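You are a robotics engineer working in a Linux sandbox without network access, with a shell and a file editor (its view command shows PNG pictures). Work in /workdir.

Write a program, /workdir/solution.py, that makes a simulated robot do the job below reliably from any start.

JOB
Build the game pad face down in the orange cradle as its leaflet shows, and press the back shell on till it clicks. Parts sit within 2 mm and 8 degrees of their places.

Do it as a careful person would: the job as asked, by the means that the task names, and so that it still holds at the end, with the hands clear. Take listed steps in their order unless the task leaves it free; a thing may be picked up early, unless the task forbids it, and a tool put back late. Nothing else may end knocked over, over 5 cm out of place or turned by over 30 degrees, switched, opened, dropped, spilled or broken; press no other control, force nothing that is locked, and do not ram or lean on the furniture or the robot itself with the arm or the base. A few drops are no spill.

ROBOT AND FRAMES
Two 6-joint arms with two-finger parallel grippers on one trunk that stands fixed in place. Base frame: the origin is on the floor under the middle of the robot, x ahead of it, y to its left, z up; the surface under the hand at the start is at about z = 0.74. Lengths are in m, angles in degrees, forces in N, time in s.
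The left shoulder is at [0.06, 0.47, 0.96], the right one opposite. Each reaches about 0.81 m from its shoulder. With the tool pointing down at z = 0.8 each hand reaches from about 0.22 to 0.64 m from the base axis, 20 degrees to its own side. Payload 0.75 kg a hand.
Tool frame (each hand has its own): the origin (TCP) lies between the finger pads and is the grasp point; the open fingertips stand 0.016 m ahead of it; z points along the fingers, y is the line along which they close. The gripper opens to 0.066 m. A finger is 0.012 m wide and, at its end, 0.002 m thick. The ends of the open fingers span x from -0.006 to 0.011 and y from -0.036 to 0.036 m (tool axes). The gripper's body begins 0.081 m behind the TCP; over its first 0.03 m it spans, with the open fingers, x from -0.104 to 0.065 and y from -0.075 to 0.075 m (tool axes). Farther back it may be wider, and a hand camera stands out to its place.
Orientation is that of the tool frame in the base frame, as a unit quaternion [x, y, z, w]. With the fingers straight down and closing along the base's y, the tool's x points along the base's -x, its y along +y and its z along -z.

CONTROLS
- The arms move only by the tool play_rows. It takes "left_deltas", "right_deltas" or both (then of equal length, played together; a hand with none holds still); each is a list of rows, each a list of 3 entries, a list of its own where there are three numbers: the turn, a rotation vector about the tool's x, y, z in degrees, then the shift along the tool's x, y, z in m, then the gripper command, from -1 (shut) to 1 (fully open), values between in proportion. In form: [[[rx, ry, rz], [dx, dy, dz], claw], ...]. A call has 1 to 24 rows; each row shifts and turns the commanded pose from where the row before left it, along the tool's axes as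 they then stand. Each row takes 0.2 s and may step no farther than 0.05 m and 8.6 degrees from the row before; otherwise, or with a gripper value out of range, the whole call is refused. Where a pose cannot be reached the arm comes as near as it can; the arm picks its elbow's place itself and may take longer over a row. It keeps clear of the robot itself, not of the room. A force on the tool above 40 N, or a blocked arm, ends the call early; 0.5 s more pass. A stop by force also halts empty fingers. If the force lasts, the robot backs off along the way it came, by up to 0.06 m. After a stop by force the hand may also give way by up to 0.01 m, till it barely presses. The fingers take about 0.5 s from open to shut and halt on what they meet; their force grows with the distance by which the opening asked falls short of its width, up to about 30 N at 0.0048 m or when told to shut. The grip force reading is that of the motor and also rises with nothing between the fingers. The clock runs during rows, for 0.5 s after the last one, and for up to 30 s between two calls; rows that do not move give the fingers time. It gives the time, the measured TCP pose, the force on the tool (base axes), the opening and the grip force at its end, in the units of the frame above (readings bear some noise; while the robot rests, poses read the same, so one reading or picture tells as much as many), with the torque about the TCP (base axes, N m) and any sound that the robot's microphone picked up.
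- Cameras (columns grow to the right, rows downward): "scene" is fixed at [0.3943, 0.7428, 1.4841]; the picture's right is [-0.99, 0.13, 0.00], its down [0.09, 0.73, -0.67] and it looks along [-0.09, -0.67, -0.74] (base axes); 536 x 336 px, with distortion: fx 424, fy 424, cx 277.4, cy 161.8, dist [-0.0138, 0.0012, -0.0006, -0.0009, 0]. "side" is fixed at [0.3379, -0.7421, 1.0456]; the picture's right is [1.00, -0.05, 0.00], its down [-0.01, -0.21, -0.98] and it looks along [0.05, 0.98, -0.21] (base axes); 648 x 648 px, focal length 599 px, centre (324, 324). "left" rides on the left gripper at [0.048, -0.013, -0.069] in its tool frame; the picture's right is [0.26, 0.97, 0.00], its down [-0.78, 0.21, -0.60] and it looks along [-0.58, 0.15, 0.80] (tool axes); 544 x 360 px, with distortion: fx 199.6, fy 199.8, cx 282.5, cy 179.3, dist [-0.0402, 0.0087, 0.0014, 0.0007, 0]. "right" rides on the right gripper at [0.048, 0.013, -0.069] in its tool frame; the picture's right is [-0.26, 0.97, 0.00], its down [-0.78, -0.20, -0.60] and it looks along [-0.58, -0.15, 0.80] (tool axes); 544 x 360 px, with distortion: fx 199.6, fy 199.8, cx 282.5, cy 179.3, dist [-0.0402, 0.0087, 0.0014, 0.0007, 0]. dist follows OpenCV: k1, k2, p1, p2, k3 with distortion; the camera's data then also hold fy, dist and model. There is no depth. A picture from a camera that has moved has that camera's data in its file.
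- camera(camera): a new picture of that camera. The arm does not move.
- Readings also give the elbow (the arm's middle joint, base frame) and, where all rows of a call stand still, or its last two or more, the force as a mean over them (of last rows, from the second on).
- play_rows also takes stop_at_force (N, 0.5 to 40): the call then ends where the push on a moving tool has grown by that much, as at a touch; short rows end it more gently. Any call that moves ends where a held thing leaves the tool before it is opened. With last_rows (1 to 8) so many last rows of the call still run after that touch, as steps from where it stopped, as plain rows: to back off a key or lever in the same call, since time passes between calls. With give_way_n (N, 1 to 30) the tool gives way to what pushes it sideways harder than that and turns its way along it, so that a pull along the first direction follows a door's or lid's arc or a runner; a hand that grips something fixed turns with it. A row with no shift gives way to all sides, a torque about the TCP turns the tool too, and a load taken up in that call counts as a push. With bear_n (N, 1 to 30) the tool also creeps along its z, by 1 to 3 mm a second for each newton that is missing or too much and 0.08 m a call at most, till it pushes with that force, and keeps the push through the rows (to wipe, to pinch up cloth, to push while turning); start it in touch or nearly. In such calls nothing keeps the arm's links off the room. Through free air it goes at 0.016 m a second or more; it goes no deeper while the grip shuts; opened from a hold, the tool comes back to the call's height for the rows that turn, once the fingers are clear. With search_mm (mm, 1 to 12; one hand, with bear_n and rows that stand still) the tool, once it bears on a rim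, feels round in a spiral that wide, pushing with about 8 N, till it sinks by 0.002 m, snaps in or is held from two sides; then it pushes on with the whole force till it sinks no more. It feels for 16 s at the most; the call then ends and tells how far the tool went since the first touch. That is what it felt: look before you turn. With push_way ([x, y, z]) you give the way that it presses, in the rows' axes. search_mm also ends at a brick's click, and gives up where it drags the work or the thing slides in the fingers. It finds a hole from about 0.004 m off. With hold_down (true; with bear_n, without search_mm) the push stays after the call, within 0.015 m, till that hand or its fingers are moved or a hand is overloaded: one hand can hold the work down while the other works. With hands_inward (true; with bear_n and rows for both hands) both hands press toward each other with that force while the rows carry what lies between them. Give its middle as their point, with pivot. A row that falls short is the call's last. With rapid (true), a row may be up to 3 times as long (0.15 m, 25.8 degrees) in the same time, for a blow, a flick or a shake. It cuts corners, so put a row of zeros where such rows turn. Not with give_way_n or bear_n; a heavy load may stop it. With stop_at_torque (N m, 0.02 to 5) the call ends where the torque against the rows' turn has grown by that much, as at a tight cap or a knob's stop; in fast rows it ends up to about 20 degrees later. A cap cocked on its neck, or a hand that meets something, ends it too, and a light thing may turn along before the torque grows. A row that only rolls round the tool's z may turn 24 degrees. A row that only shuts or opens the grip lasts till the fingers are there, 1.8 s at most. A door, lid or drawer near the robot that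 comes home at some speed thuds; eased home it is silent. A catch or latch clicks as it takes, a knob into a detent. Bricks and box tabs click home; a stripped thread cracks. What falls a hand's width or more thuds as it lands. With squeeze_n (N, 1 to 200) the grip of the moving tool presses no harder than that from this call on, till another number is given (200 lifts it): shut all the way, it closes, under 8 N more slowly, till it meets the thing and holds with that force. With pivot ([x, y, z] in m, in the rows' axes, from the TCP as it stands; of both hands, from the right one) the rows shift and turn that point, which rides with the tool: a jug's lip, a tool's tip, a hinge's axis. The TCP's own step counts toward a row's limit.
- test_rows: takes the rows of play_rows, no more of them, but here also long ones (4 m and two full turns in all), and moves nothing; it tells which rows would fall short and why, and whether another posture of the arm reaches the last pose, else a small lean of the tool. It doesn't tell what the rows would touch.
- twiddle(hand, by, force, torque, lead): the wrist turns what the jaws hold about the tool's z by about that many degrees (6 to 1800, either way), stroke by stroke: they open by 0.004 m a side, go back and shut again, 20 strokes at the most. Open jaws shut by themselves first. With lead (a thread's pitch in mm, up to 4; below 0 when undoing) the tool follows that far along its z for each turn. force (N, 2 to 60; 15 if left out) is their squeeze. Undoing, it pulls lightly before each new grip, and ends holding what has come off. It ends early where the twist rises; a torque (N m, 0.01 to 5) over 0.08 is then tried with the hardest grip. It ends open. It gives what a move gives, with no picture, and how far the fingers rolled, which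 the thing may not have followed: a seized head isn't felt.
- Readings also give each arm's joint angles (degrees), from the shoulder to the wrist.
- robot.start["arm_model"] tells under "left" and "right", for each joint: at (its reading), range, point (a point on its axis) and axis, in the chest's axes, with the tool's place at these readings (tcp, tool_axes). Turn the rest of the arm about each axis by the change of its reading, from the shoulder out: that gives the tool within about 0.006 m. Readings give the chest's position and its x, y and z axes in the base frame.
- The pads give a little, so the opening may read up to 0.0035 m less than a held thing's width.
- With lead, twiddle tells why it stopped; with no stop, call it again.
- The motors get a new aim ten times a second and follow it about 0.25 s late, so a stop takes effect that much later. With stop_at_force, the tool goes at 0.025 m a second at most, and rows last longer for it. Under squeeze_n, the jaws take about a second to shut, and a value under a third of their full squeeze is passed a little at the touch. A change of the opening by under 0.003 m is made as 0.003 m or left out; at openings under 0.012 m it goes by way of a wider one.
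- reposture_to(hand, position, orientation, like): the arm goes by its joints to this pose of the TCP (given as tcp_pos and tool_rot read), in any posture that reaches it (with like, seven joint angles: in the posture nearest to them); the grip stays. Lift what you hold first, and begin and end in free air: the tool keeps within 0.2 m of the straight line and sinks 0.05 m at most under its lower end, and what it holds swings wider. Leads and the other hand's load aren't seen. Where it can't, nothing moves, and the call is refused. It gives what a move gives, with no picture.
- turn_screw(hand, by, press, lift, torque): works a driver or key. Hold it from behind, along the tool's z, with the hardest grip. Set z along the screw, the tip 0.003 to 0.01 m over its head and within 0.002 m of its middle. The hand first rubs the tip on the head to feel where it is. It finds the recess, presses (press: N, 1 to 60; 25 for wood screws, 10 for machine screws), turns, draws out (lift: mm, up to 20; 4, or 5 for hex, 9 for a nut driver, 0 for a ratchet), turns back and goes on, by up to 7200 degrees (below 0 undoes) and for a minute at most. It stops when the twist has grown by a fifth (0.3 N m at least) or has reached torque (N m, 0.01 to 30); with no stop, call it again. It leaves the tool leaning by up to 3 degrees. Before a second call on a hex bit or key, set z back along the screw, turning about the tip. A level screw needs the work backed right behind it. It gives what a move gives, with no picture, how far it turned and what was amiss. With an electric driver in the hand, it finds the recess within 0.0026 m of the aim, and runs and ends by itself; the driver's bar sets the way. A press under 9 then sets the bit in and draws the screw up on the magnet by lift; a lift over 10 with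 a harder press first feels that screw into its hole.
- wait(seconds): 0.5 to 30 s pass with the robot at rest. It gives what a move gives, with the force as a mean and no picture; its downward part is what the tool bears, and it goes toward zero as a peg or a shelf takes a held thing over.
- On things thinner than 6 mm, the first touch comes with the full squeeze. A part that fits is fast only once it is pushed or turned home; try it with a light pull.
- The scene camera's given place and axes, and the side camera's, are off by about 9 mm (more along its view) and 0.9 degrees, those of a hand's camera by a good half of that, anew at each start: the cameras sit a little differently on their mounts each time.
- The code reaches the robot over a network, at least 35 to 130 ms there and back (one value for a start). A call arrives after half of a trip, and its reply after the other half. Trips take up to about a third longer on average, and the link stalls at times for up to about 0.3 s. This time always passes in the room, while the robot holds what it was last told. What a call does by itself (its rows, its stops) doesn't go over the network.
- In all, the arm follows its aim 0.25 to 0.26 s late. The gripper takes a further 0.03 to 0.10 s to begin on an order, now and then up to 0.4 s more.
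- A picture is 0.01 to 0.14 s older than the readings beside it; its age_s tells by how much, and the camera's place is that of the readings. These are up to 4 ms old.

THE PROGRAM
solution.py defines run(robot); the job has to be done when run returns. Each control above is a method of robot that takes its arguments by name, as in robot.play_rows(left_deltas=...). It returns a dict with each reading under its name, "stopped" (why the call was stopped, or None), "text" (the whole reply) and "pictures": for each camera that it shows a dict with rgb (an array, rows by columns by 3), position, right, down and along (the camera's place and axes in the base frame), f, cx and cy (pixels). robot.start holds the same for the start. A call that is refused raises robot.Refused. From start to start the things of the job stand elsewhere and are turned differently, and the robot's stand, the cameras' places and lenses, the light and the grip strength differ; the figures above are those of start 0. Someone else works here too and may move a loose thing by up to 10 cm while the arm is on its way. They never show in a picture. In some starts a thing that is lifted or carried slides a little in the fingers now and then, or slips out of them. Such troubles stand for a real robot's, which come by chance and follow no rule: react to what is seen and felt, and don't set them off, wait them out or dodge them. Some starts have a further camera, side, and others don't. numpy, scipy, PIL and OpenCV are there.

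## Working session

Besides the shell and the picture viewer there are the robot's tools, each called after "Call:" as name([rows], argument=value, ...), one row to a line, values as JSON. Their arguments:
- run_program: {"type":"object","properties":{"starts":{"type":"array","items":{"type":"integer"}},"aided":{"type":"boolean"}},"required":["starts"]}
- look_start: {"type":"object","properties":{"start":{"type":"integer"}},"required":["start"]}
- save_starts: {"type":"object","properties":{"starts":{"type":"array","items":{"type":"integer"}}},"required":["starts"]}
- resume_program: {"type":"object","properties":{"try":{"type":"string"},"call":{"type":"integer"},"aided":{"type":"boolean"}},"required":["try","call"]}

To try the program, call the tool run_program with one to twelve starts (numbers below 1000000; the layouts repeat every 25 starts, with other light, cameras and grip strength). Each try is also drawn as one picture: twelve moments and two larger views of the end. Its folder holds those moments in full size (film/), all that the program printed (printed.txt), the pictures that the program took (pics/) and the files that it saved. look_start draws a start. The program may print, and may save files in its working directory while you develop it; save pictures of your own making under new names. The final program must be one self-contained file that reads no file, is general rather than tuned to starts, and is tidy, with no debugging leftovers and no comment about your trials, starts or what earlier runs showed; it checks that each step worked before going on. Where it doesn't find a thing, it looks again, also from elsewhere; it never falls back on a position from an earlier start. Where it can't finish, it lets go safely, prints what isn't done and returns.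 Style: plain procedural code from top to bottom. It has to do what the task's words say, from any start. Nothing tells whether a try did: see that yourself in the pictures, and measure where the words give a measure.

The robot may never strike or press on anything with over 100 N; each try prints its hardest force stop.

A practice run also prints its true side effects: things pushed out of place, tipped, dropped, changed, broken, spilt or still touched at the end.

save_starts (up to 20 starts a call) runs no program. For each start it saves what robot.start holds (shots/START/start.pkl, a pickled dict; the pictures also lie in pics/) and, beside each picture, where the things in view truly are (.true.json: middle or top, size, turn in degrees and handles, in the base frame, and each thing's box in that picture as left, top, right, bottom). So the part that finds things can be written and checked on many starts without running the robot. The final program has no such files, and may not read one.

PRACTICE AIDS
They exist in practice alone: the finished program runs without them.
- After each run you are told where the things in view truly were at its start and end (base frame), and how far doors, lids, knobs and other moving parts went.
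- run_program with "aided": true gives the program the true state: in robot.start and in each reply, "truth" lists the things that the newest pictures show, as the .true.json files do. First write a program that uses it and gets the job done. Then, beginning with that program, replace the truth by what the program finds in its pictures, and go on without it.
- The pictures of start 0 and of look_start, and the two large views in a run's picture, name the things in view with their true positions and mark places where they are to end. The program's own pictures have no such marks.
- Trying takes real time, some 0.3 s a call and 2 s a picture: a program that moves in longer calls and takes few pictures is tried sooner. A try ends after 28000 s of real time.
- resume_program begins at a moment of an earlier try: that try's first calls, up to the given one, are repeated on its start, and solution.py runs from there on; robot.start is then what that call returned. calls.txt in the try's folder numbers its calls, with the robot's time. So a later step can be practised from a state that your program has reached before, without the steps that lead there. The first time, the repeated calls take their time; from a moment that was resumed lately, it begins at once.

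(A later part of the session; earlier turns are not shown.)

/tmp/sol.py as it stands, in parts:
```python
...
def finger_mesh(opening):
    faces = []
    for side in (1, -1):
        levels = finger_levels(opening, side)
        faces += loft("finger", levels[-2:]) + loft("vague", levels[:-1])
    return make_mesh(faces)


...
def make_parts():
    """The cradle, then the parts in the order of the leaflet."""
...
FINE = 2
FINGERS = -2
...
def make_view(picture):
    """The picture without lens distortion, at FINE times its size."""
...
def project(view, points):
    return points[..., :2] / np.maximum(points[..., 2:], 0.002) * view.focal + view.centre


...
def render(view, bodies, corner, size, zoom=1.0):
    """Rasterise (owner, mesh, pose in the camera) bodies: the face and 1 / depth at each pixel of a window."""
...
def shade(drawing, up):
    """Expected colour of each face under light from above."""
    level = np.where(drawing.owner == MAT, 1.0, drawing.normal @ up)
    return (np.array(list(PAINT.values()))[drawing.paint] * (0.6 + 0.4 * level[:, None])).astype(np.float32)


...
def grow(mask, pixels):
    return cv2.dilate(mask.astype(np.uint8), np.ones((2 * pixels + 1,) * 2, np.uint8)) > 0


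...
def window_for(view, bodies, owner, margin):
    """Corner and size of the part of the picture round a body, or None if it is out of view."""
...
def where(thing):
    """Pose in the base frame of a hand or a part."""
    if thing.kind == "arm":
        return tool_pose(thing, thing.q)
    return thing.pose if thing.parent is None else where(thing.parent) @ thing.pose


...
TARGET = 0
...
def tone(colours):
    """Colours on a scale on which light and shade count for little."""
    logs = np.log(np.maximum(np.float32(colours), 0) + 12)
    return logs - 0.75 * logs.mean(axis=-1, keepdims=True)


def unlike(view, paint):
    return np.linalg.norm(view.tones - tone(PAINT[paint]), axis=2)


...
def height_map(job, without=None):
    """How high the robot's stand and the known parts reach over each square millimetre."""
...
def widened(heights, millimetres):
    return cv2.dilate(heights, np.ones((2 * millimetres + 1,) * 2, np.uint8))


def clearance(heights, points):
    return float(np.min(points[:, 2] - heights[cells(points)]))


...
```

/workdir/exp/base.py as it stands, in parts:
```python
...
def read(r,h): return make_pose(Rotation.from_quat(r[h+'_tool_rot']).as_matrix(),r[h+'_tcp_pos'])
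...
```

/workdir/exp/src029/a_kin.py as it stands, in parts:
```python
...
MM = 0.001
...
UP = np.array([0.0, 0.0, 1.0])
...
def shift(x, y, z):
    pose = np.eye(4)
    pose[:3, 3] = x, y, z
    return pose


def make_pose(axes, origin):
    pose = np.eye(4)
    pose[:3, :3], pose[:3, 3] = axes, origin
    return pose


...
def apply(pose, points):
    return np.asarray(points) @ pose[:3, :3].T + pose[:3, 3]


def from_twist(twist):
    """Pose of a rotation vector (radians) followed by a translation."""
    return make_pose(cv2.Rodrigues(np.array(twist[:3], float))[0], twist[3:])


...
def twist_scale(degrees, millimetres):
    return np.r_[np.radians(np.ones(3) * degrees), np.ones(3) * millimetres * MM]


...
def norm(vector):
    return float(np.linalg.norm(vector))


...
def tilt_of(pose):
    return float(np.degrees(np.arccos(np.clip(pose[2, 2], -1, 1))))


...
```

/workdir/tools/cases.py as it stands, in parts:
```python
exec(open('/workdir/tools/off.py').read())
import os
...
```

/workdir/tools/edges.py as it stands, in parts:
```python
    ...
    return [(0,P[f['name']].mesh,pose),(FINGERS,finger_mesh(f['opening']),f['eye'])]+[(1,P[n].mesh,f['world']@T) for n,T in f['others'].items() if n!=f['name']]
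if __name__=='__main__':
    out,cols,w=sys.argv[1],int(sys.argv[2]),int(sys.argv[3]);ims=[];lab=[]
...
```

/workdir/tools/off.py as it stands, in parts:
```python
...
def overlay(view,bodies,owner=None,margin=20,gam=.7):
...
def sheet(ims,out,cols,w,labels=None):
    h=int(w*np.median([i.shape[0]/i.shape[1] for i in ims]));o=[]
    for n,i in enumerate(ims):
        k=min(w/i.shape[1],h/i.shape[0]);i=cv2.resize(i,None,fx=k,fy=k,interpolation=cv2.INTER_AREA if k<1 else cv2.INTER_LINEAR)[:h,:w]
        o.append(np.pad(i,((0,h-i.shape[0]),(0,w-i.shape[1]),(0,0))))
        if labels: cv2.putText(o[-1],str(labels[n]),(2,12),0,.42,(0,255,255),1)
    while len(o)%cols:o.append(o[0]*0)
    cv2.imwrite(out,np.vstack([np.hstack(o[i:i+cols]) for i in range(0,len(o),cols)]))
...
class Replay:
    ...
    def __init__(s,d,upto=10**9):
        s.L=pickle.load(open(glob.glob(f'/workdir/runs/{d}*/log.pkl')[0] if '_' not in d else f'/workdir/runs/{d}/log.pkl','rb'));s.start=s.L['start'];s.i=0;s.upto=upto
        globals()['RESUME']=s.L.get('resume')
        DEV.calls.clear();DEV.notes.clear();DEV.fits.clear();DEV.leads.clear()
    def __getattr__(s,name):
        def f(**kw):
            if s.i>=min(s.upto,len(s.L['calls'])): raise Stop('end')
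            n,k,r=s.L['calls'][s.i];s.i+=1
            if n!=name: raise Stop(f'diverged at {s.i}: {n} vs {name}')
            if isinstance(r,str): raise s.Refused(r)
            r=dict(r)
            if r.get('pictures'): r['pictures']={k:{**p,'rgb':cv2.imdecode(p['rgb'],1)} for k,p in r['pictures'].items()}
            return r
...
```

Call:
run_program(starts=[400,401,402,403,404,405,406,407,408,409,410,313], aided=true)

```text
start 400: the program ran to its end; ended at 296 s after 166 calls; force stops 0; side effects: none; picture: runs/030_start400/film.png
truly, at the start (base frame, m): front shell middle [0.373, 0.131, 0.752], turned -89.0 degrees; direction key middle [0.48, 0.376, 0.747], turned 54.0 degrees; pad button middle [0.243, 0.045, 0.747], turned 41.0 degrees; pad button middle [0.535, 0.14, 0.747], turned -109.0 degrees; pad button middle [0.576, -0.074, 0.747], turned 21.0 degrees; pad button middle [0.291, -0.179, 0.747], turned 47.0 degrees; menu key middle [0.542, -0.031, 0.747], turned 83.0 degrees; menu key middle [0.336, 0.267, 0.747], turned 60.0 degrees; direction contact pad middle [0.382, 0.313, 0.742], turned -91.0 degrees; button contact pad middle [0.254, 0.179, 0.748], turned -77.0 degrees; menu contact pad middle [0.304, 0.068, 0.742], turned -69.0 degrees; pad circuit board middle [0.275, -0.066, 0.753], turned -83.0 degrees; back shell middle [0.375, -0.085, 0.748], turned -76.0 degrees; pink cloth middle [0.466, 0.483, 0.759], its own corners [[0.438, 0.445, 0.741], [0.393, 0.515, 0.76], [0.396, 0.458, 0.757], [0.597, 0.42, 0.757]], 23% lying open; clock oscillator middle [0.415, -0.275, 0.751], turned -90.0 degrees; program chip middle [0.47, -0.275, 0.749], turned -90.0 degrees
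truly, at the end (base frame, m): front shell middle [0.463, 0.035, 0.763], turned -90.0 degrees; direction key middle [0.449, -0.032, 0.772], turned -79.0 degrees; pad button middle [0.456, 0.108, 0.761], turned 80.0 degrees; pad button middle [0.474, 0.052, 0.761], turned 42.0 degrees; pad button middle [0.576, -0.074, 0.747], turned 21.0 degrees; pad button middle [0.291, -0.179, 0.747], turned 47.0 degrees; menu key middle [0.626, -0.057, 0.747], turned 85.0 degrees; menu key middle [0.48, 0.036, 0.761], turned -122.0 degrees; direction contact pad middle [0.382, 0.313, 0.742], turned -91.0 degrees; button contact pad middle [0.254, 0.179, 0.748], turned -77.0 degrees; menu contact pad middle [0.304, 0.068, 0.742], turned -69.0 degrees; pad circuit board middle [0.275, -0.066, 0.753], turned -83.0 degrees; back shell middle [0.375, -0.085, 0.748], turned -76.0 degrees; memory module middle [0.36, -0.435, 0.757], turned -90.0 degrees; memory module middle [0.415, -0.435, 0.757], turned -90.0 degrees; relay middle [0.415, -0.34, 0.758], turned -90.0 degrees
The game pad is not finished. Not fitted: first menu key, second menu key, direction key, orange button, teal button, white button, purple button, menu contact pad, direction contact pad, button contact pad, circuit board, back shell

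start 401: the program ran to its end; ended at 424 s after 253 calls; force stops 0; side effects: none; picture: runs/030_start401/film.png
truly, at the start (base frame, m): front shell middle [0.358, 0.082, 0.752], turned -96.0 degrees; direction key middle [0.479, 0.237, 0.747], turned -80.0 degrees; pad button middle [0.227, -0.079, 0.747], turned 67.0 degrees; pad button middle [0.455, 0.12, 0.747], turned -156.0 degrees; pad button middle [0.354, -0.24, 0.747], turned 46.0 degrees; pad button middle [0.513, -0.125, 0.747], turned -52.0 degrees; menu key middle [0.323, 0.219, 0.747], turned 103.0 degrees; menu key middle [0.557, 0.007, 0.747], turned 53.0 degrees; direction contact pad middle [0.263, 0.099, 0.75], turned -70.0 degrees; button contact pad middle [0.279, 0.027, 0.75], turned -87.0 degrees; menu contact pad middle [0.247, -0.031, 0.742], turned -111.0 degrees; pad circuit board middle [0.265, -0.186, 0.753], turned -73.0 degrees; back shell middle [0.358, -0.111, 0.748], turned 88.0 degrees; pink cloth middle [0.466, 0.383, 0.759], its own corners [[0.438, 0.345, 0.741], [0.393, 0.415, 0.76], [0.396, 0.358, 0.757], [0.597, 0.32, 0.757]], 23% lying open; clock oscillator middle [0.415, -0.375, 0.751], turned -90.0 degrees; program chip middle [0.47, -0.375, 0.749], turned -90.0 degrees
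truly, at the end (base frame, m): front shell middle [0.463, -0.065, 0.763], turned -90.0 degrees; direction key middle [0.453, -0.128, 0.767], turned -122.0 degrees; pad button middle [0.475, -0.031, 0.763], turned 165.0 degrees; pad button middle [0.474, -0.079, 0.761], turned -55.0 degrees; pad button middle [0.354, -0.24, 0.747], turned 46.0 degrees; pad button middle [0.513, -0.125, 0.747], turned -52.0 degrees; menu key middle [0.464, -0.063, 0.761], turned -100.0 degrees; menu key middle [0.452, -0.055, 0.755], turned 90.0 degrees; direction contact pad middle [0.263, 0.099, 0.75], turned -70.0 degrees; button contact pad middle [0.279, 0.027, 0.75], turned -87.0 degrees; menu contact pad middle [0.247, -0.031, 0.742], turned -111.0 degrees; pad circuit board middle [0.265, -0.186, 0.753], turned -73.0 degrees; back shell middle [0.358, -0.111, 0.748], turned 88.0 degrees; relay middle [0.415, -0.44, 0.758], turned -90.0 degrees; memory module middle [0.36, -0.535, 0.757], turned -90.0 degrees; clock oscillator middle [0.415, -0.375, 0.751], turned -90.0 degrees
The game pad is not finished. Not fitted: second menu key, direction key, orange button, teal button, white button, purple button, menu contact pad, direction contact pad, button contact pad, circuit board, back shell

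start 402: the program ran to its end; ended at 393 s after 230 calls; force stops 0; side effects: none; picture: runs/030_start402/film.png
truly, at the start (base frame, m): front shell middle [0.391, 0.059, 0.752], turned -91.0 degrees; direction key middle [0.294, 0.199, 0.747], turned 86.0 degrees; pad button middle [0.283, -0.276, 0.747], turned -124.0 degrees; pad button middle [0.571, -0.028, 0.747], turned 9.0 degrees; pad button middle [0.332, 0.135, 0.747], turned -47.0 degrees; pad button middle [0.547, 0.04, 0.747], turned 56.0 degrees; menu key middle [0.496, 0.182, 0.747], turned -68.0 degrees; menu key middle [0.367, 0.17, 0.747], turned 17.0 degrees; direction contact pad middle [0.278, 0.1, 0.75], turned -80.0 degrees; button contact pad middle [0.261, 0.032, 0.75], turned -102.0 degrees; menu contact pad middle [0.323, 0.041, 0.742], turned -94.0 degrees; pad circuit board middle [0.278, -0.161, 0.753], turned -95.0 degrees; back shell middle [0.362, -0.204, 0.748], turned -85.0 degrees; clock oscillator middle [0.415, -0.375, 0.751], turned -90.0 degrees; pink cloth middle [0.466, 0.383, 0.759], its own corners [[0.438, 0.344, 0.741], [0.393, 0.415, 0.76], [0.396, 0.357, 0.757], [0.597, 0.319, 0.757]], 23% lying open; program chip middle [0.47, -0.375, 0.749], turned -90.0 degrees
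truly, at the end (base frame, m): front shell middle [0.463, -0.065, 0.763], turned -90.0 degrees; direction key middle [0.47, -0.11, 0.768], turned 93.0 degrees; pad button middle [0.451, 0.007, 0.762], turned 136.0 degrees; pad button middle [0.478, 0.006, 0.762], turned 40.0 degrees; pad button middle [0.332, 0.135, 0.747], turned -47.0 degrees; pad button middle [0.547, 0.04, 0.747], turned 56.0 degrees; menu key middle [0.471, -0.065, 0.758], turned 150.0 degrees; menu key middle [0.451, -0.055, 0.755], turned 90.0 degrees; direction contact pad middle [0.278, 0.1, 0.75], turned -80.0 degrees; button contact pad middle [0.261, 0.032, 0.75], turned -102.0 degrees; menu contact pad middle [0.323, 0.041, 0.742], turned -94.0 degrees; pad circuit board middle [0.278, -0.161, 0.753], turned -95.0 degrees; back shell middle [0.362, -0.204, 0.748], turned -85.0 degrees; relay middle [0.415, -0.44, 0.758], turned -90.0 degrees; memory module middle [0.36, -0.535, 0.757], turned -90.0 degrees; clock oscillator middle [0.415, -0.375, 0.751], turned -90.0 degrees
The game pad is not finished. Not fitted: second menu key, direction key, orange button, teal button, white button, purple button, menu contact pad, direction contact pad, button contact pad, circuit board, back shell

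start 403: the program ran to its end; ended at 450 s after 261 calls; force stops 0; side effects: none; picture: runs/030_start403/film.png
truly, at the start (base frame, m): front shell middle [0.437, 0.163, 0.752], turned -103.0 degrees; direction key middle [0.592, -0.025, 0.747], turned 121.0 degrees; pad button middle [0.28, 0.04, 0.747], turned 29.0 degrees; pad button middle [0.445, -0.175, 0.747], turned -163.0 degrees; pad button middle [0.612, 0.033, 0.747], turned 21.0 degrees; pad button middle [0.59, 0.114, 0.747], turned -19.0 degrees; menu key middle [0.563, -0.112, 0.747], turned 34.0 degrees; menu key middle [0.536, 0.183, 0.747], turned -168.0 degrees; direction contact pad middle [0.301, 0.25, 0.742], turned -77.0 degrees; button contact pad middle [0.335, 0.178, 0.748], turned -105.0 degrees; menu contact pad middle [0.336, 0.071, 0.748], turned -96.0 degrees; pad circuit board middle [0.311, -0.062, 0.753], turned -88.0 degrees; back shell middle [0.401, -0.061, 0.748], turned -84.0 degrees; clock oscillator middle [0.465, -0.275, 0.751], turned -90.0 degrees; relay middle [0.465, -0.34, 0.758], turned -90.0 degrees; program chip middle [0.52, -0.275, 0.749], turned -90.0 degrees
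truly, at the end (base frame, m): front shell middle [0.513, 0.035, 0.763], turned -90.0 degrees; direction key middle [0.507, -0.032, 0.772], turned -110.0 degrees; pad button middle [0.644, 0.071, 0.747], turned -137.0 degrees; pad button middle [0.517, 0.066, 0.767], turned 101.0 degrees; pad button middle [0.513, -0.01, 0.754], turned 140.0 degrees; pad button middle [0.609, 0.127, 0.747], turned -44.0 degrees; menu key middle [0.502, 0.045, 0.755], turned -90.0 degrees; menu key middle [0.536, 0.183, 0.747], turned -168.0 degrees; direction contact pad middle [0.301, 0.25, 0.742], turned -77.0 degrees; button contact pad middle [0.335, 0.178, 0.748], turned -105.0 degrees; menu contact pad middle [0.336, 0.071, 0.748], turned -96.0 degrees; pad circuit board middle [0.311, -0.062, 0.753], turned -88.0 degrees; back shell middle [0.401, -0.061, 0.748], turned -84.0 degrees; memory module middle [0.41, -0.435, 0.757], turned -90.0 degrees; memory module middle [0.465, -0.435, 0.757], turned -90.0 degrees; relay middle [0.465, -0.34, 0.758], turned -90.0 degrees
The game pad is not finished. Not fitted: second menu key, direction key, orange button, teal button, white button, purple button, menu contact pad, direction contact pad, button contact pad, circuit board, back shell

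start 404: the program ran to its end; ended at 507 s after 310 calls; force stops 0; side effects: none; picture: runs/030_start404/film.png
truly, at the start (base frame, m): front shell middle [0.443, 0.17, 0.752], turned -94.0 degrees; direction key middle [0.614, -0.145, 0.747], turned 80.0 degrees; pad button middle [0.557, -0.231, 0.747], turned -65.0 degrees; pad button middle [0.605, -0.05, 0.747], turned 147.0 degrees; pad button middle [0.39, -0.282, 0.747], turned -73.0 degrees; pad button middle [0.541, 0.094, 0.747], turned -74.0 degrees; menu key middle [0.279, 0.11, 0.747], turned -136.0 degrees; menu key middle [0.628, 0.13, 0.747], turned 43.0 degrees; direction contact pad middle [0.356, 0.125, 0.746], turned -73.0 degrees; button contact pad middle [0.326, 0.035, 0.75], turned -71.0 degrees; menu contact pad middle [0.418, -0.013, 0.742], turned -66.0 degrees; pad circuit board middle [0.305, -0.166, 0.753], turned -97.0 degrees; back shell middle [0.42, -0.14, 0.748], turned -79.0 degrees; pink cloth middle [0.516, 0.383, 0.759], its own corners [[0.488, 0.344, 0.741], [0.443, 0.415, 0.76], [0.446, 0.357, 0.757], [0.647, 0.319, 0.757]], 23% lying open; contact cleaner can middle [0.333, 0.615, 0.792], turned -90.0 degrees
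truly, at the end (base frame, m): front shell middle [0.513, -0.065, 0.763], turned -90.0 degrees; direction key middle [0.519, -0.098, 0.767], turned -52.0 degrees; pad button middle [0.521, -0.03, 0.763], turned -72.0 degrees; pad button middle [0.519, -0.067, 0.761], turned 106.0 degrees; pad button middle [0.52, -0.012, 0.765], turned 120.0 degrees; pad button middle [0.541, 0.094, 0.747], turned -74.0 degrees; menu key middle [0.502, -0.055, 0.755], turned -90.0 degrees; menu key middle [0.502, -0.074, 0.755], turned 90.0 degrees; direction contact pad middle [0.356, 0.125, 0.746], turned -73.0 degrees; button contact pad middle [0.326, 0.035, 0.75], turned -71.0 degrees; menu contact pad middle [0.418, -0.013, 0.742], turned -66.0 degrees; pad circuit board middle [0.305, -0.166, 0.753], turned -97.0 degrees; back shell middle [0.42, -0.14, 0.748], turned -79.0 degrees; memory module middle [0.41, -0.535, 0.757], turned -90.0 degrees; contact cleaner can middle [0.333, 0.615, 0.792], turned -90.0 degrees; relay middle [0.465, -0.44, 0.758], turned -90.0 degrees
The game pad is not finished. Not fitted: direction key, orange button, teal button, white button, purple button, menu contact pad, direction contact pad, button contact pad, circuit board, back shell

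start 405: the program ran to its end; ended at 418 s after 264 calls; force stops 0; side effects: none; picture: runs/030_start405/film.png
truly, at the start (base frame, m): front shell middle [0.408, 0.095, 0.752], turned -88.0 degrees; direction key middle [0.511, 0.219, 0.747], turned 161.0 degrees; pad button middle [0.478, 0.159, 0.747], turned 6.0 degrees; pad button middle [0.347, -0.184, 0.747], turned -23.0 degrees; pad button middle [0.588, -0.01, 0.747], turned 59.0 degrees; pad button middle [0.62, -0.046, 0.747], turned 71.0 degrees; menu key middle [0.346, 0.267, 0.747], turned 76.0 degrees; menu key middle [0.481, 0.277, 0.747], turned 54.0 degrees; direction contact pad middle [0.324, 0.215, 0.749], turned -88.0 degrees; button contact pad middle [0.414, 0.223, 0.742], turned -84.0 degrees; menu contact pad middle [0.321, 0.12, 0.75], turned -64.0 degrees; pad circuit board middle [0.321, -0.061, 0.753], turned -97.0 degrees; back shell middle [0.428, -0.117, 0.748], turned -87.0 degrees; clock oscillator middle [0.465, -0.275, 0.751], turned -90.0 degrees; program chip middle [0.52, -0.275, 0.749], turned -90.0 degrees; relay middle [0.465, -0.34, 0.758], turned -90.0 degrees
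truly, at the end (base frame, m): front shell middle [0.513, 0.035, 0.763], turned -90.0 degrees; direction key middle [0.516, -0.003, 0.767], turned 98.0 degrees; pad button middle [0.507, 0.07, 0.765], turned 84.0 degrees; pad button middle [0.518, 0.036, 0.761], turned -53.0 degrees; pad button middle [0.529, 0.107, 0.762], turned 155.0 degrees; pad button middle [0.62, -0.046, 0.747], turned 71.0 degrees; menu key middle [0.501, 0.026, 0.755], turned -90.0 degrees; menu key middle [0.502, 0.045, 0.755], turned 89.0 degrees; direction contact pad middle [0.324, 0.215, 0.749], turned -88.0 degrees; button contact pad middle [0.414, 0.223, 0.742], turned -84.0 degrees; menu contact pad middle [0.321, 0.12, 0.75], turned -64.0 degrees; pad circuit board middle [0.321, -0.061, 0.753], turned -97.0 degrees; back shell middle [0.428, -0.117, 0.748], turned -87.0 degrees; memory module middle [0.41, -0.435, 0.757], turned -90.0 degrees; memory module middle [0.465, -0.435, 0.757], turned -90.0 degrees; relay middle [0.465, -0.34, 0.758], turned -90.0 degrees
The game pad is not finished. Not fitted: direction key, orange button, teal button, white button, purple button, menu contact pad, direction contact pad, button contact pad, circuit board, back shell

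start 406: the program ran to its end; ended at 406 s after 249 calls; force stops 0; side effects: none; picture: runs/030_start406/film.png
truly, at the start (base frame, m): front shell middle [0.535, 0.232, 0.752], turned 21.0 degrees; direction key middle [0.468, 0.078, 0.747], turned -91.0 degrees; pad button middle [0.383, -0.275, 0.747], turned 61.0 degrees; pad button middle [0.54, -0.142, 0.747], turned 48.0 degrees; pad button middle [0.578, -0.097, 0.747], turned 46.0 degrees; pad button middle [0.225, -0.093, 0.747], turned 88.0 degrees; menu key middle [0.224, 0.028, 0.747], turned -74.0 degrees; menu key middle [0.537, -0.003, 0.747], turned -136.0 degrees; direction contact pad middle [0.369, 0.004, 0.742], turned -74.0 degrees; button contact pad middle [0.297, 0.027, 0.748], turned -95.0 degrees; menu contact pad middle [0.254, -0.037, 0.747], turned -100.0 degrees; pad circuit board middle [0.274, -0.167, 0.753], turned -89.0 degrees; back shell middle [0.362, -0.127, 0.748], turned -76.0 degrees; clock oscillator middle [0.415, -0.375, 0.751], turned -90.0 degrees; program chip middle [0.47, -0.375, 0.749], turned -90.0 degrees; relay middle [0.415, -0.44, 0.758], turned -90.0 degrees
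truly, at the end (base frame, m): front shell middle [0.463, -0.065, 0.763], turned -90.0 degrees; direction key middle [0.457, -0.098, 0.767], turned 114.0 degrees; pad button middle [0.455, -0.008, 0.764], turned 152.0 degrees; pad button middle [0.458, -0.132, 0.763], turned 140.0 degrees; pad button middle [0.578, -0.097, 0.747], turned 46.0 degrees; pad button middle [0.225, -0.093, 0.747], turned 88.0 degrees; menu key middle [0.471, -0.065, 0.758], turned 62.0 degrees; menu key middle [0.452, -0.055, 0.755], turned -90.0 degrees; direction contact pad middle [0.369, 0.004, 0.742], turned -74.0 degrees; button contact pad middle [0.297, 0.027, 0.748], turned -95.0 degrees; menu contact pad middle [0.254, -0.037, 0.747], turned -100.0 degrees; pad circuit board middle [0.274, -0.167, 0.753], turned -89.0 degrees; back shell middle [0.362, -0.127, 0.748], turned -76.0 degrees; relay middle [0.415, -0.44, 0.758], turned -90.0 degrees; memory module middle [0.36, -0.535, 0.757], turned -90.0 degrees; clock oscillator middle [0.415, -0.375, 0.751], turned -90.0 degrees
The game pad is not finished. Not fitted: second menu key, direction key, orange button, teal button, white button, purple button, menu contact pad, direction contact pad, button contact pad, circuit board, back shell

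start 407: the program ran to its end; ended at 324 s after 197 calls; force stops 0; side effects: none; picture: runs/030_start407/film.png
truly, at the start (base frame, m): front shell middle [0.351, 0.159, 0.752], turned 19.0 degrees; direction key middle [0.486, -0.361, 0.747], turned -176.0 degrees; pad button middle [0.209, -0.279, 0.747], turned 162.0 degrees; pad button middle [0.566, -0.163, 0.747], turned -123.0 degrees; pad button middle [0.311, -0.388, 0.747], turned -110.0 degrees; pad button middle [0.583, -0.205, 0.747], turned 19.0 degrees; menu key middle [0.463, 0.038, 0.747], turned 32.0 degrees; menu key middle [0.56, -0.11, 0.747], turned -171.0 degrees; direction contact pad middle [0.357, -0.013, 0.742], turned -128.0 degrees; button contact pad middle [0.359, -0.115, 0.742], turned -96.0 degrees; menu contact pad middle [0.261, -0.094, 0.748], turned -93.0 degrees; pad circuit board middle [0.258, -0.282, 0.753], turned -91.0 degrees; back shell middle [0.346, -0.256, 0.748], turned 94.0 degrees; pink cloth middle [0.466, 0.283, 0.759], its own corners [[0.438, 0.245, 0.741], [0.393, 0.315, 0.76], [0.396, 0.258, 0.757], [0.597, 0.22, 0.757]], 23% lying open; clock oscillator middle [0.415, -0.475, 0.751], turned -90.0 degrees; program chip middle [0.47, -0.475, 0.749], turned -90.0 degrees
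truly, at the end (base frame, m): front shell middle [0.463, -0.165, 0.763], turned -90.0 degrees; direction key middle [0.463, -0.211, 0.764], turned 0.0 degrees; pad button middle [0.458, -0.096, 0.764], turned -131.0 degrees; pad button middle [0.456, -0.133, 0.765], turned 135.0 degrees; pad button middle [0.311, -0.388, 0.747], turned -110.0 degrees; pad button middle [0.583, -0.205, 0.747], turned 19.0 degrees; menu key middle [0.468, -0.168, 0.758], turned 85.0 degrees; menu key middle [0.453, -0.155, 0.755], turned 90.0 degrees; direction contact pad middle [0.357, -0.013, 0.742], turned -128.0 degrees; button contact pad middle [0.359, -0.115, 0.742], turned -96.0 degrees; menu contact pad middle [0.261, -0.094, 0.748], turned -93.0 degrees; pad circuit board middle [0.258, -0.282, 0.753], turned -91.0 degrees; back shell middle [0.346, -0.256, 0.748], turned 94.0 degrees; contact cleaner can middle [0.283, 0.515, 0.792], turned -90.0 degrees; grease pot middle [0.283, 0.577, 0.765], turned -90.0 degrees; clock oscillator middle [0.415, -0.475, 0.751], turned -90.0 degrees
The game pad is not finished. Not fitted: second menu key, direction key, orange button, teal button, white button, purple button, menu contact pad, direction contact pad, button contact pad, circuit board, back shell

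start 408: the program ran to its end; ended at 363 s after 212 calls; force stops 0; side effects: none; picture: runs/030_start408/film.png
truly, at the start (base frame, m): front shell middle [0.357, 0.136, 0.752], turned -90.0 degrees; direction key middle [0.225, 0.027, 0.747], turned -83.0 degrees; pad button middle [0.411, -0.103, 0.747], turned -120.0 degrees; pad button middle [0.49, 0.28, 0.747], turned -167.0 degrees; pad button middle [0.433, -0.179, 0.747], turned 5.0 degrees; pad button middle [0.545, -0.111, 0.747], turned -160.0 degrees; menu key middle [0.469, -0.096, 0.747], turned 31.0 degrees; menu key middle [0.504, 0.165, 0.747], turned -179.0 degrees; direction contact pad middle [0.311, 0.295, 0.742], turned -118.0 degrees; button contact pad middle [0.263, 0.14, 0.749], turned -94.0 degrees; menu contact pad middle [0.278, 0.07, 0.749], turned -96.0 degrees; pad circuit board middle [0.281, -0.08, 0.753], turned -91.0 degrees; back shell middle [0.353, -0.065, 0.748], turned -90.0 degrees; clock oscillator middle [0.415, -0.275, 0.751], turned -90.0 degrees; program chip middle [0.47, -0.275, 0.749], turned -90.0 degrees; relay middle [0.415, -0.34, 0.758], turned -90.0 degrees
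truly, at the end (base frame, m): front shell middle [0.463, 0.035, 0.763], turned -90.0 degrees; direction key middle [0.474, 0.016, 0.765], turned 89.0 degrees; pad button middle [0.456, 0.098, 0.767], turned -14.0 degrees; pad button middle [0.451, 0.026, 0.767], turned -67.0 degrees; pad button middle [0.433, -0.179, 0.747], turned 5.0 degrees; pad button middle [0.545, -0.111, 0.747], turned -160.0 degrees; menu key middle [0.384, 0.046, 0.747], turned 138.0 degrees; menu key middle [0.504, 0.165, 0.747], turned -179.0 degrees; direction contact pad middle [0.311, 0.295, 0.742], turned -118.0 degrees; button contact pad middle [0.263, 0.14, 0.749], turned -94.0 degrees; menu contact pad middle [0.278, 0.07, 0.749], turned -96.0 degrees; pad circuit board middle [0.281, -0.08, 0.753], turned -91.0 degrees; back shell middle [0.353, -0.065, 0.748], turned -90.0 degrees; memory module middle [0.36, -0.435, 0.757], turned -90.0 degrees; memory module middle [0.415, -0.435, 0.757], turned -90.0 degrees; relay middle [0.415, -0.34, 0.758], turned -90.0 degrees
The game pad is not finished. Not fitted: first menu key, second menu key, direction key, orange button, teal button, white button, purple button, menu contact pad, direction contact pad, button contact pad, circuit board, back shell

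start 409: the program ran to its end; ended at 452 s after 278 calls; force stops 0; side effects: none; picture: runs/030_start409/film.png
truly, at the start (base frame, m): front shell middle [0.431, 0.213, 0.752], turned -134.0 degrees; direction key middle [0.569, 0.162, 0.747], turned 116.0 degrees; pad button middle [0.342, -0.074, 0.747], turned 4.0 degrees; pad button middle [0.577, 0.045, 0.747], turned 65.0 degrees; pad button middle [0.561, -0.104, 0.747], turned -88.0 degrees; pad button middle [0.542, -0.265, 0.747], turned -11.0 degrees; menu key middle [0.602, 0.229, 0.747], turned 141.0 degrees; menu key middle [0.495, -0.207, 0.747], turned -45.0 degrees; direction contact pad middle [0.365, 0.057, 0.742], turned -116.0 degrees; button contact pad middle [0.293, 0.099, 0.748], turned -89.0 degrees; menu contact pad middle [0.26, -0.011, 0.742], turned -82.0 degrees; pad circuit board middle [0.246, -0.161, 0.75], turned -90.0 degrees; back shell middle [0.35, -0.2, 0.748], turned -96.0 degrees; clock oscillator middle [0.415, -0.375, 0.751], turned -90.0 degrees; program chip middle [0.47, -0.375, 0.749], turned -90.0 degrees; pink cloth middle [0.466, 0.383, 0.759], its own corners [[0.438, 0.344, 0.741], [0.393, 0.415, 0.76], [0.396, 0.357, 0.757], [0.597, 0.319, 0.757]], 23% lying open
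truly, at the end (base frame, m): front shell middle [0.463, -0.065, 0.763], turned -90.0 degrees; direction key middle [0.451, -0.129, 0.77], turned -91.0 degrees; pad button middle [0.47, -0.009, 0.765], turned 67.0 degrees; pad button middle [0.464, -0.042, 0.765], turned 173.0 degrees; pad button middle [0.479, -0.119, 0.766], turned -100.0 degrees; pad button middle [0.542, -0.265, 0.747], turned -11.0 degrees; menu key middle [0.452, -0.074, 0.755], turned 90.0 degrees; menu key middle [0.452, -0.055, 0.755], turned 90.0 degrees; direction contact pad middle [0.365, 0.057, 0.742], turned -116.0 degrees; button contact pad middle [0.293, 0.099, 0.748], turned -89.0 degrees; menu contact pad middle [0.26, -0.011, 0.742], turned -82.0 degrees; pad circuit board middle [0.246, -0.161, 0.75], turned -90.0 degrees; back shell middle [0.35, -0.2, 0.748], turned -96.0 degrees; relay middle [0.415, -0.44, 0.758], turned -90.0 degrees; memory module middle [0.36, -0.535, 0.757], turned -90.0 degrees; clock oscillator middle [0.415, -0.375, 0.751], turned -90.0 degrees
The game pad is not finished. Not fitted: direction key, orange button, teal button, white button, purple button, menu contact pad, direction contact pad, button contact pad, circuit board, back shell

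start 410: the program ran to its end; ended at 395 s after 247 calls; force stops 0; side effects: none; picture: runs/030_start410/film.png
truly, at the start (base frame, m): front shell middle [0.365, 0.12, 0.752], turned -84.0 degrees; direction key middle [0.503, 0.241, 0.747], turned 47.0 degrees; pad button middle [0.547, -0.167, 0.747], turned 11.0 degrees; pad button middle [0.473, 0.186, 0.747], turned 175.0 degrees; pad button middle [0.538, -0.095, 0.747], turned -76.0 degrees; pad button middle [0.499, -0.12, 0.747], turned -124.0 degrees; menu key middle [0.56, 0.156, 0.747], turned -169.0 degrees; menu key middle [0.403, 0.353, 0.747], turned 153.0 degrees; direction contact pad middle [0.336, 0.258, 0.742], turned -112.0 degrees; button contact pad middle [0.286, 0.165, 0.742], turned -85.0 degrees; menu contact pad middle [0.255, 0.057, 0.747], turned -93.0 degrees; pad circuit board middle [0.248, -0.063, 0.751], turned -88.0 degrees; back shell middle [0.358, -0.09, 0.748], turned 84.0 degrees; clock oscillator middle [0.415, -0.275, 0.751], turned -90.0 degrees; program chip middle [0.47, -0.275, 0.749], turned -90.0 degrees; relay middle [0.415, -0.34, 0.758], turned -90.0 degrees
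truly, at the end (base frame, m): front shell middle [0.463, 0.035, 0.763], turned -90.0 degrees; direction key middle [0.471, 0.093, 0.769], turned 131.0 degrees; pad button middle [0.453, 0.107, 0.762], turned 36.0 degrees; pad button middle [0.478, 0.053, 0.761], turned -98.0 degrees; pad button middle [0.466, 0.038, 0.764], turned -81.0 degrees; pad button middle [0.499, -0.12, 0.747], turned -124.0 degrees; menu key middle [0.452, 0.045, 0.755], turned -90.0 degrees; menu key middle [0.452, 0.026, 0.755], turned -90.0 degrees; direction contact pad middle [0.336, 0.258, 0.742], turned -112.0 degrees; button contact pad middle [0.286, 0.165, 0.742], turned -85.0 degrees; menu contact pad middle [0.255, 0.057, 0.747], turned -93.0 degrees; pad circuit board middle [0.248, -0.063, 0.751], turned -88.0 degrees; back shell middle [0.358, -0.09, 0.748], turned 84.0 degrees; memory module middle [0.36, -0.435, 0.757], turned -90.0 degrees; memory module middle [0.415, -0.435, 0.757], turned -90.0 degrees; relay middle [0.415, -0.34, 0.758], turned -90.0 degrees
The game pad is not finished. Not fitted: direction key, orange button, teal button, white button, purple button, menu contact pad, direction contact pad, button contact pad, circuit board, back shell

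start 313: the program ran to its end; ended at 312 s after 198 calls; force stops 0; side effects: none; picture: runs/030_start313/film.png
truly, at the start (base frame, m): front shell middle [0.355, 0.13, 0.752], turned -79.0 degrees; direction key middle [0.358, 0.373, 0.747], turned -156.0 degrees; pad button middle [0.551, -0.134, 0.747], turned 45.0 degrees; pad button middle [0.54, 0.06, 0.747], turned -138.0 degrees; pad button middle [0.485, 0.223, 0.747], turned -123.0 degrees; pad button middle [0.483, -0.112, 0.747], turned 178.0 degrees; menu key middle [0.426, 0.156, 0.747], turned 35.0 degrees; menu key middle [0.48, 0.278, 0.747], turned 13.0 degrees; direction contact pad middle [0.358, 0.314, 0.742], turned -87.0 degrees; button contact pad middle [0.249, 0.161, 0.742], turned -90.0 degrees; menu contact pad middle [0.272, 0.038, 0.748], turned -80.0 degrees; pad circuit board middle [0.267, -0.093, 0.753], turned -85.0 degrees; back shell middle [0.374, -0.083, 0.748], turned -85.0 degrees; clock oscillator middle [0.415, -0.275, 0.751], turned -90.0 degrees; program chip middle [0.47, -0.275, 0.749], turned -90.0 degrees; relay middle [0.415, -0.34, 0.758], turned -90.0 degrees
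truly, at the end (base frame, m): front shell middle [0.463, 0.035, 0.763], turned -90.0 degrees; direction key middle [0.457, -0.01, 0.769], turned 61.0 degrees; pad button middle [0.455, 0.089, 0.763], turned -136.0 degrees; pad button middle [0.455, 0.107, 0.761], turned -144.0 degrees; pad button middle [0.485, 0.223, 0.747], turned -123.0 degrees; pad button middle [0.483, -0.112, 0.747], turned 178.0 degrees; menu key middle [0.452, 0.044, 0.755], turned -90.0 degrees; menu key middle [0.478, 0.028, 0.761], turned -88.0 degrees; direction contact pad middle [0.358, 0.314, 0.742], turned -87.0 degrees; button contact pad middle [0.249, 0.161, 0.742], turned -90.0 degrees; menu contact pad middle [0.272, 0.038, 0.748], turned -80.0 degrees; pad circuit board middle [0.267, -0.093, 0.753], turned -85.0 degrees; back shell middle [0.374, -0.083, 0.748], turned -85.0 degrees; memory module middle [0.36, -0.435, 0.757], turned -90.0 degrees; memory module middle [0.415, -0.435, 0.757], turned -90.0 degrees; relay middle [0.415, -0.34, 0.758], turned -90.0 degrees
The game pad is not finished. Not fitted: second menu key, direction key, orange button, teal button, white button, purple button, menu contact pad, direction contact pad, button contact pad, circuit board, back shell
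```

```bash
cd /workdir && export OMP_NUM_THREADS=1 OPENBLAS_NUM_THREADS=1; sed -n 1,75p src/a_kin.py | grep -v '^$' | cut -c1-130; cat > exp/study.py <<'E'
def traces_of(job, view, part):
    """For each pixel, how much better a key's colour explains it than that of the known things, and how near those are."""
    camera = world_in(view)
    known = [(TARGET, other.mesh, camera @ where(other)) for other in job.parts if other is not part and other.pose is not None]
    drawing = render(view, known + [view.fingers], np.zeros(2) - 0.5, view.size, 1 / FINE)
    expected = tone(cv2.GaussianBlur(shade(drawing, camera[:3, 2])[drawing.face], (0, 0), 0.9))
    strange = np.linalg.norm(view.tones - expected, axis=2)
    gain = (np.minimum(strange, CLIP) - np.minimum(unlike(view, part.paint), CLIP)) / CLIP * ~view.hidden
    return SimpleNamespace(focal=view.focal / FINE, centre=view.centre / FINE, size=view.size // FINE, camera=camera,
                           gain=gain, near=drawing.near)
CLIP=0.5

def explained(shots, heights, part, pose):
    """The area (mm2) of its colour that a key at this pose accounts for, less a cost for sinking in or floating."""
    total = 0
    for shot in shots:
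        bodies = [(TARGET, part.mesh, shot.camera @ pose)]
        window = window_for(shot, bodies, TARGET, 6)
        if window:
            near = render(shot, bodies, *window).near
            box = tuple(slice(first, first + count) for first, count in zip(*window))[::-1]
            seen = near > shot.near[box]
            total += np.sum(shot.gain[box][seen] / (near[seen] * shot.focal * MM) ** 2)
    points = apply(pose, part.mesh.start)
    misfit = max(0, -clearance(heights[0], points)) + max(0, clearance(heights[1], points) - MM)
    return total / len(shots) - 3 * misfit / MM


def locate(job, part, shots, spot):
    heights = height_map(job, part)
    heights = -widened(-heights, 1), widened(heights, 6)
    grid = np.mgrid[-60:61:2, -60:61:2, 5:38:2].reshape(3, -1).T * MM + spot[:3, 3]
    votes = 0
    for shot in shots:
        gain = cv2.GaussianBlur(np.maximum(shot.gain, 0), (0, 0), part.size[0] * shot.focal / 0.5)
        columns, rows = np.clip(project(shot, apply(shot.camera, grid)).round(), 0, shot.size - 1).astype(int).T
        votes += np.sqrt(gain[rows, columns])
    dice, down = np.random.default_rng(0), shift(*-part.size * UP / 2)
    def rated(pose):
        return explained(shots, heights, part, pose @ down), pose
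    tries = [rated(make_pose(turn, grid[votes.argmax()])) for turn in Rotation.random(250, dice).as_matrix()]
    for count, step in zip(np.geomspace(30, 2, 60).astype(int), np.geomspace(1, 0.1, 60)):
        tries = sorted(tries, key=lambda entry: -entry[0])[:count]
        for _ in range(2):
            tries = [max(entry, rated(entry[1] @ from_twist(step * dice.normal(0, twist_scale(14, 1.8)))), key=lambda entry: entry[0])
                     for entry in tries]
    return tries[0][0], tries[0][1] @ down
E
cat > tools/study.py <<'E'
exec(open('/workdir/tools/off.py').read());exec(open('/workdir/exp/study.py').read())
import os
def load():
    if os.path.exists('/tmp/st.pkl'): return pickle.load(open('/tmp/st.pkl','rb'))
    C=[]
    for d in sorted(glob.glob('/workdir/runs/030_*')):
        L=pickle.load(open(d+'/log.pkl','rb'))
        for f in sorted(glob.glob(d+'/study_*.pkl')):
            c=pickle.load(open(f,'rb'));c['run']=d.split('/')[-1]
            for s in c['shots']:
                r=L['calls'][s['call']-1][2];s['pic']=next(iter(r['pictures'].values()));c['truth']=r['truth']
            C.append(c)
    pickle.dump(C,open('/tmp/st.pkl','wb'));return C
C=load()
world_in=lambda view:view.world
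def prepare(c,extra,which):
    parts=make_parts();parts[1].mesh=c['shell'];job=SimpleNamespace(parts=parts);part=parts[c['k']];V=[];S=[]
    for s in [c['shots'][i] for i in which]:
        for p in parts: p.pose=extra.get(p.name,s['others'].get(p.name))
        pic=dict(s['pic']);pic['rgb']=cv2.imdecode(pic['rgb'],1);v=make_view(pic);v.image*=s['gains'];v.fingers=(FINGERS,finger_mesh(s['opening']),s['eye']);v.world=s['world']
        v.tones=tone(cv2.GaussianBlur(v.image,(0,0),1.2)[::FINE,::FINE]);v.hidden=grow(render(v,[v.fingers],np.zeros(2),v.size,1/FINE).face>0,3)
        V.append(v);S.append(traces_of(job,v,part))
    return job,part,V,S
def truth(c,job,part,pose):
    n='menu key' if 'menu' in part.name else 'pad button' if 'button' in part.name else part.name
    sh=[t for t in c['truth'] if t['name']=='front shell'][0];m=apply(pose,part.size*UP/2)-apply(job.parts[1].pose,(0,0,.0117))+sh['centre']
    t=min([t for t in c['truth'] if t['name']==n],key=lambda t:norm(t['centre']-m));return (m-t['centre'])*1e3,t['tilt']
if __name__=='__main__' and sys.argv[0].endswith('tools/study.py'):
  which=eval(sys.argv[1]);sel=eval(sys.argv[2]) if len(sys.argv)>2 else range(len(C));ims=[];lab=[]
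  E=pickle.load(open('/workdir/exp/st_poses.pkl','rb')) if os.path.exists('/workdir/exp/st_poses.pkl') else {}
  for k in sel:
    c=C[k];extra={n:T for kk,(r,n,T) in E.items() if r==c['run'] and kk<k};job,part,V,S=prepare(c,extra,which);t=time.time()
    sc,pose=locate(job,part,S,c['spot']);e,tt=truth(c,job,part,pose);E[k]=(c['run'],part.name,pose)
    print(k,part.name[:6],f"sc{sc:.0f} e{e.round().astype(int).tolist()} tilt {tilt_of(pose):.0f}/{tt} {time.time()-t:.0f}s".replace(', ',','),'<<<' if norm(e)>2.6 or abs(tilt_of(pose)-tt)>13 else '',end=' | ' if k%3<2 else '\n')
    if len(sys.argv)>3:
        for v,s in zip(V,S):
            B=[(0,part.mesh,v.world@pose),v.fingers];w=window_for(v,B,0,22)
            if w is None: ims+=[np.zeros((50,50,3),'u1')]*2;lab+=['','']; continue
            (x,y),(a,b)=w;ims+=[overlay(v,B,0,22),cv2.resize(np.dstack([np.uint8(127+127*s.gain[y//2:(y+b)//2,x//2:(x+a)//2])]*3),None,fx=6,fy=6,interpolation=0)];lab+=[k,'']
  if len(sys.argv)>3: sheet(ims,sys.argv[3],2*len(which),200,lab)
  elif len(sys.argv)==2: pickle.dump(E,open('/workdir/exp/st_poses.pkl','wb'))
E
timeout 570 python tools/study.py "[0,1,2]"
```

```text
from itertools import permutations, product
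from types import SimpleNamespace
import cv2
import numpy as np
from scipy.spatial.transform import Rotation
MM = 0.001
TABLE_Z = 0.74
HANDS = ("left", "right")
UP = np.array([0.0, 0.0, 1.0])
# ---------------------------------------------------------------- poses
def rot(axis, degrees):
    c, s = np.cos(np.radians(degrees)), np.sin(np.radians(degrees))
    i, j = {"x": (1, 2), "y": (2, 0), "z": (0, 1)}[axis]
    pose = np.eye(4)
    pose[i, i], pose[i, j], pose[j, i], pose[j, j] = c, -s, s, c
    return pose
def shift(x, y, z):
    pose = np.eye(4)
    pose[:3, 3] = x, y, z
    return pose
def make_pose(axes, origin):
    pose = np.eye(4)
    pose[:3, :3], pose[:3, 3] = axes, origin
    return pose
def inverse(pose):
    return make_pose(pose[:3, :3].T, -pose[:3, :3].T @ pose[:3, 3])
def apply(pose, points):
    return np.asarray(points) @ pose[:3, :3].T + pose[:3, 3]
def from_twist(twist):
    """Pose of a rotation vector (radians) followed by a translation."""
    return make_pose(cv2.Rodrigues(np.array(twist[:3], float))[0], twist[3:])
def to_twist(pose):
    return np.r_[Rotation.from_matrix(pose[:3, :3]).as_rotvec(), pose[:3, 3]]
def adjoint(pose):
    """Matrix that takes a small twist from the pose's own frame to the frame it is given in."""
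    matrix = np.kron(np.eye(2), pose[:3, :3])
    matrix[3:, :3] = np.cross(pose[:3, 3], pose[:3, :3].T).T
    return matrix
def twist_scale(degrees, millimetres):
    return np.r_[np.radians(np.ones(3) * degrees), np.ones(3) * millimetres * MM]
def variance(degrees, millimetres):
    return np.diag(twist_scale(degrees, millimetres) ** 2)
def norm(vector):
    return float(np.linalg.norm(vector))
def wrap(degrees, period=360.0):
    return (degrees + period / 2) % period - period / 2
0 second sc43 e[0,0,1] tilt 178/180 2s  | 1 direct sc228 e[1,0,-8] tilt 23/152 3s <<< | 2 orange sc53 e[1,0,0] tilt 43/44 3s 
3 teal b sc62 e[0,1,1] tilt 89/81 2s  | 4 second sc47 e[1,-1,1] tilt 80/82 1s  | 5 direct sc195 e[2,0,-7] tilt 15/66 2s <<<
6 orange sc54 e[0,-1,1] tilt 84/81 2s  | 7 teal b sc63 e[0,0,1] tilt 87/81 2s  | 8 second sc38 e[1,-1,1] tilt 178/180 1s 
9 direct sc263 e[0,0,-1] tilt 162/156 2s  | 10 orange sc57 e[1,0,1] tilt 47/45 2s  | 11 teal b sc130 e[2,-3,3] tilt 33/0 2s <<<
12 second sc77 e[0,-1,1] tilt 72/80 1s  | 13 direct sc207 e[-1,2,-5] tilt 20/55 2s <<< | 14 orange sc98 e[1,1,0] tilt 7/0 2s 
15 teal b sc98 e[0,0,7] tilt 150/3 2s <<< | 16 direct sc220 e[4,-2,-8] tilt 26/114 2s <<< | 17 orange sc-6 e[-76,52,9] tilt 142/80 2s <<<
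18 teal b sc50 e[1,-1,1] tilt 178/180 3s  | 19 white  sc113 e[1,-1,0] tilt 9/2 2s  | 20 direct sc226 e[-1,0,0] tilt 173/180 2s 
21 orange sc59 e[-1,0,0] tilt 49/47 2s  | 22 teal b sc79 e[0,1,1] tilt 9/0 2s  | 23 white  sc72 e[0,0,-1] tilt 102/102 2s 
24 direct sc358 e[3,-1,-1] tilt 25/0 2s <<< | 25 orange sc57 e[1,0,1] tilt 106/103 2s  | 26 teal b sc93 e[1,-1,1] tilt 179/180 2s 
27 white  sc91 e[0,-1,7] tilt 150/3 2s <<< | 28 second sc110 e[0,-1,1] tilt 87/80 1s  | 29 direct sc314 e[2,0,-2] tilt 12/0 2s <<<
30 orange sc54 e[1,1,-1] tilt 52/54 2s  | 31 teal b sc64 e[-1,0,0] tilt 48/50 2s  | 32 second sc96 e[0,1,1] tilt 78/80 2s 
33 direct sc274 e[0,0,0] tilt 32/35 2s  | 34 orange sc70 e[0,0,1] tilt 116/118 2s  | 35 teal b sc73 e[0,0,0] tilt 111/106 2s 
36 first  sc34 e[1,1,0] tilt 176/180 1s  | 37 direct sc177 e[0,0,-1] tilt 12/17 2s  | 38 orange sc54 e[1,0,1] tilt 178/180 2s 
39 teal b sc97 e[2,0,4] tilt 178/18 2s <<< | 40 direct sc260 e[2,1,-5] tilt 18/160 2s <<< | 41 orange sc36 e[1,0,0] tilt 82/82 2s 
42 teal b sc98 e[1,-1,-1] tilt 119/118 2s  | 43 white  sc12 e[-1,1,1] tilt 72/74 2s  | 44 direct sc-42 e[-19,-54,-14] tilt 52/0 2s <<<
45 orange sc56 e[0,1,3] tilt 144/0 2s <<< | 46 teal b sc66 e[0,-1,0] tilt 82/81 2s  | 47 white  sc50 e[1,0,1] tilt 105/108 2s 
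```

```bash
cd /workdir && export OMP_NUM_THREADS=1 OPENBLAS_NUM_THREADS=1; python tools/study.py "[0,1,2]" "[1,5,24,11,15,17,45]" /tmp/a.png >/dev/null
```

```text
(no output)
```

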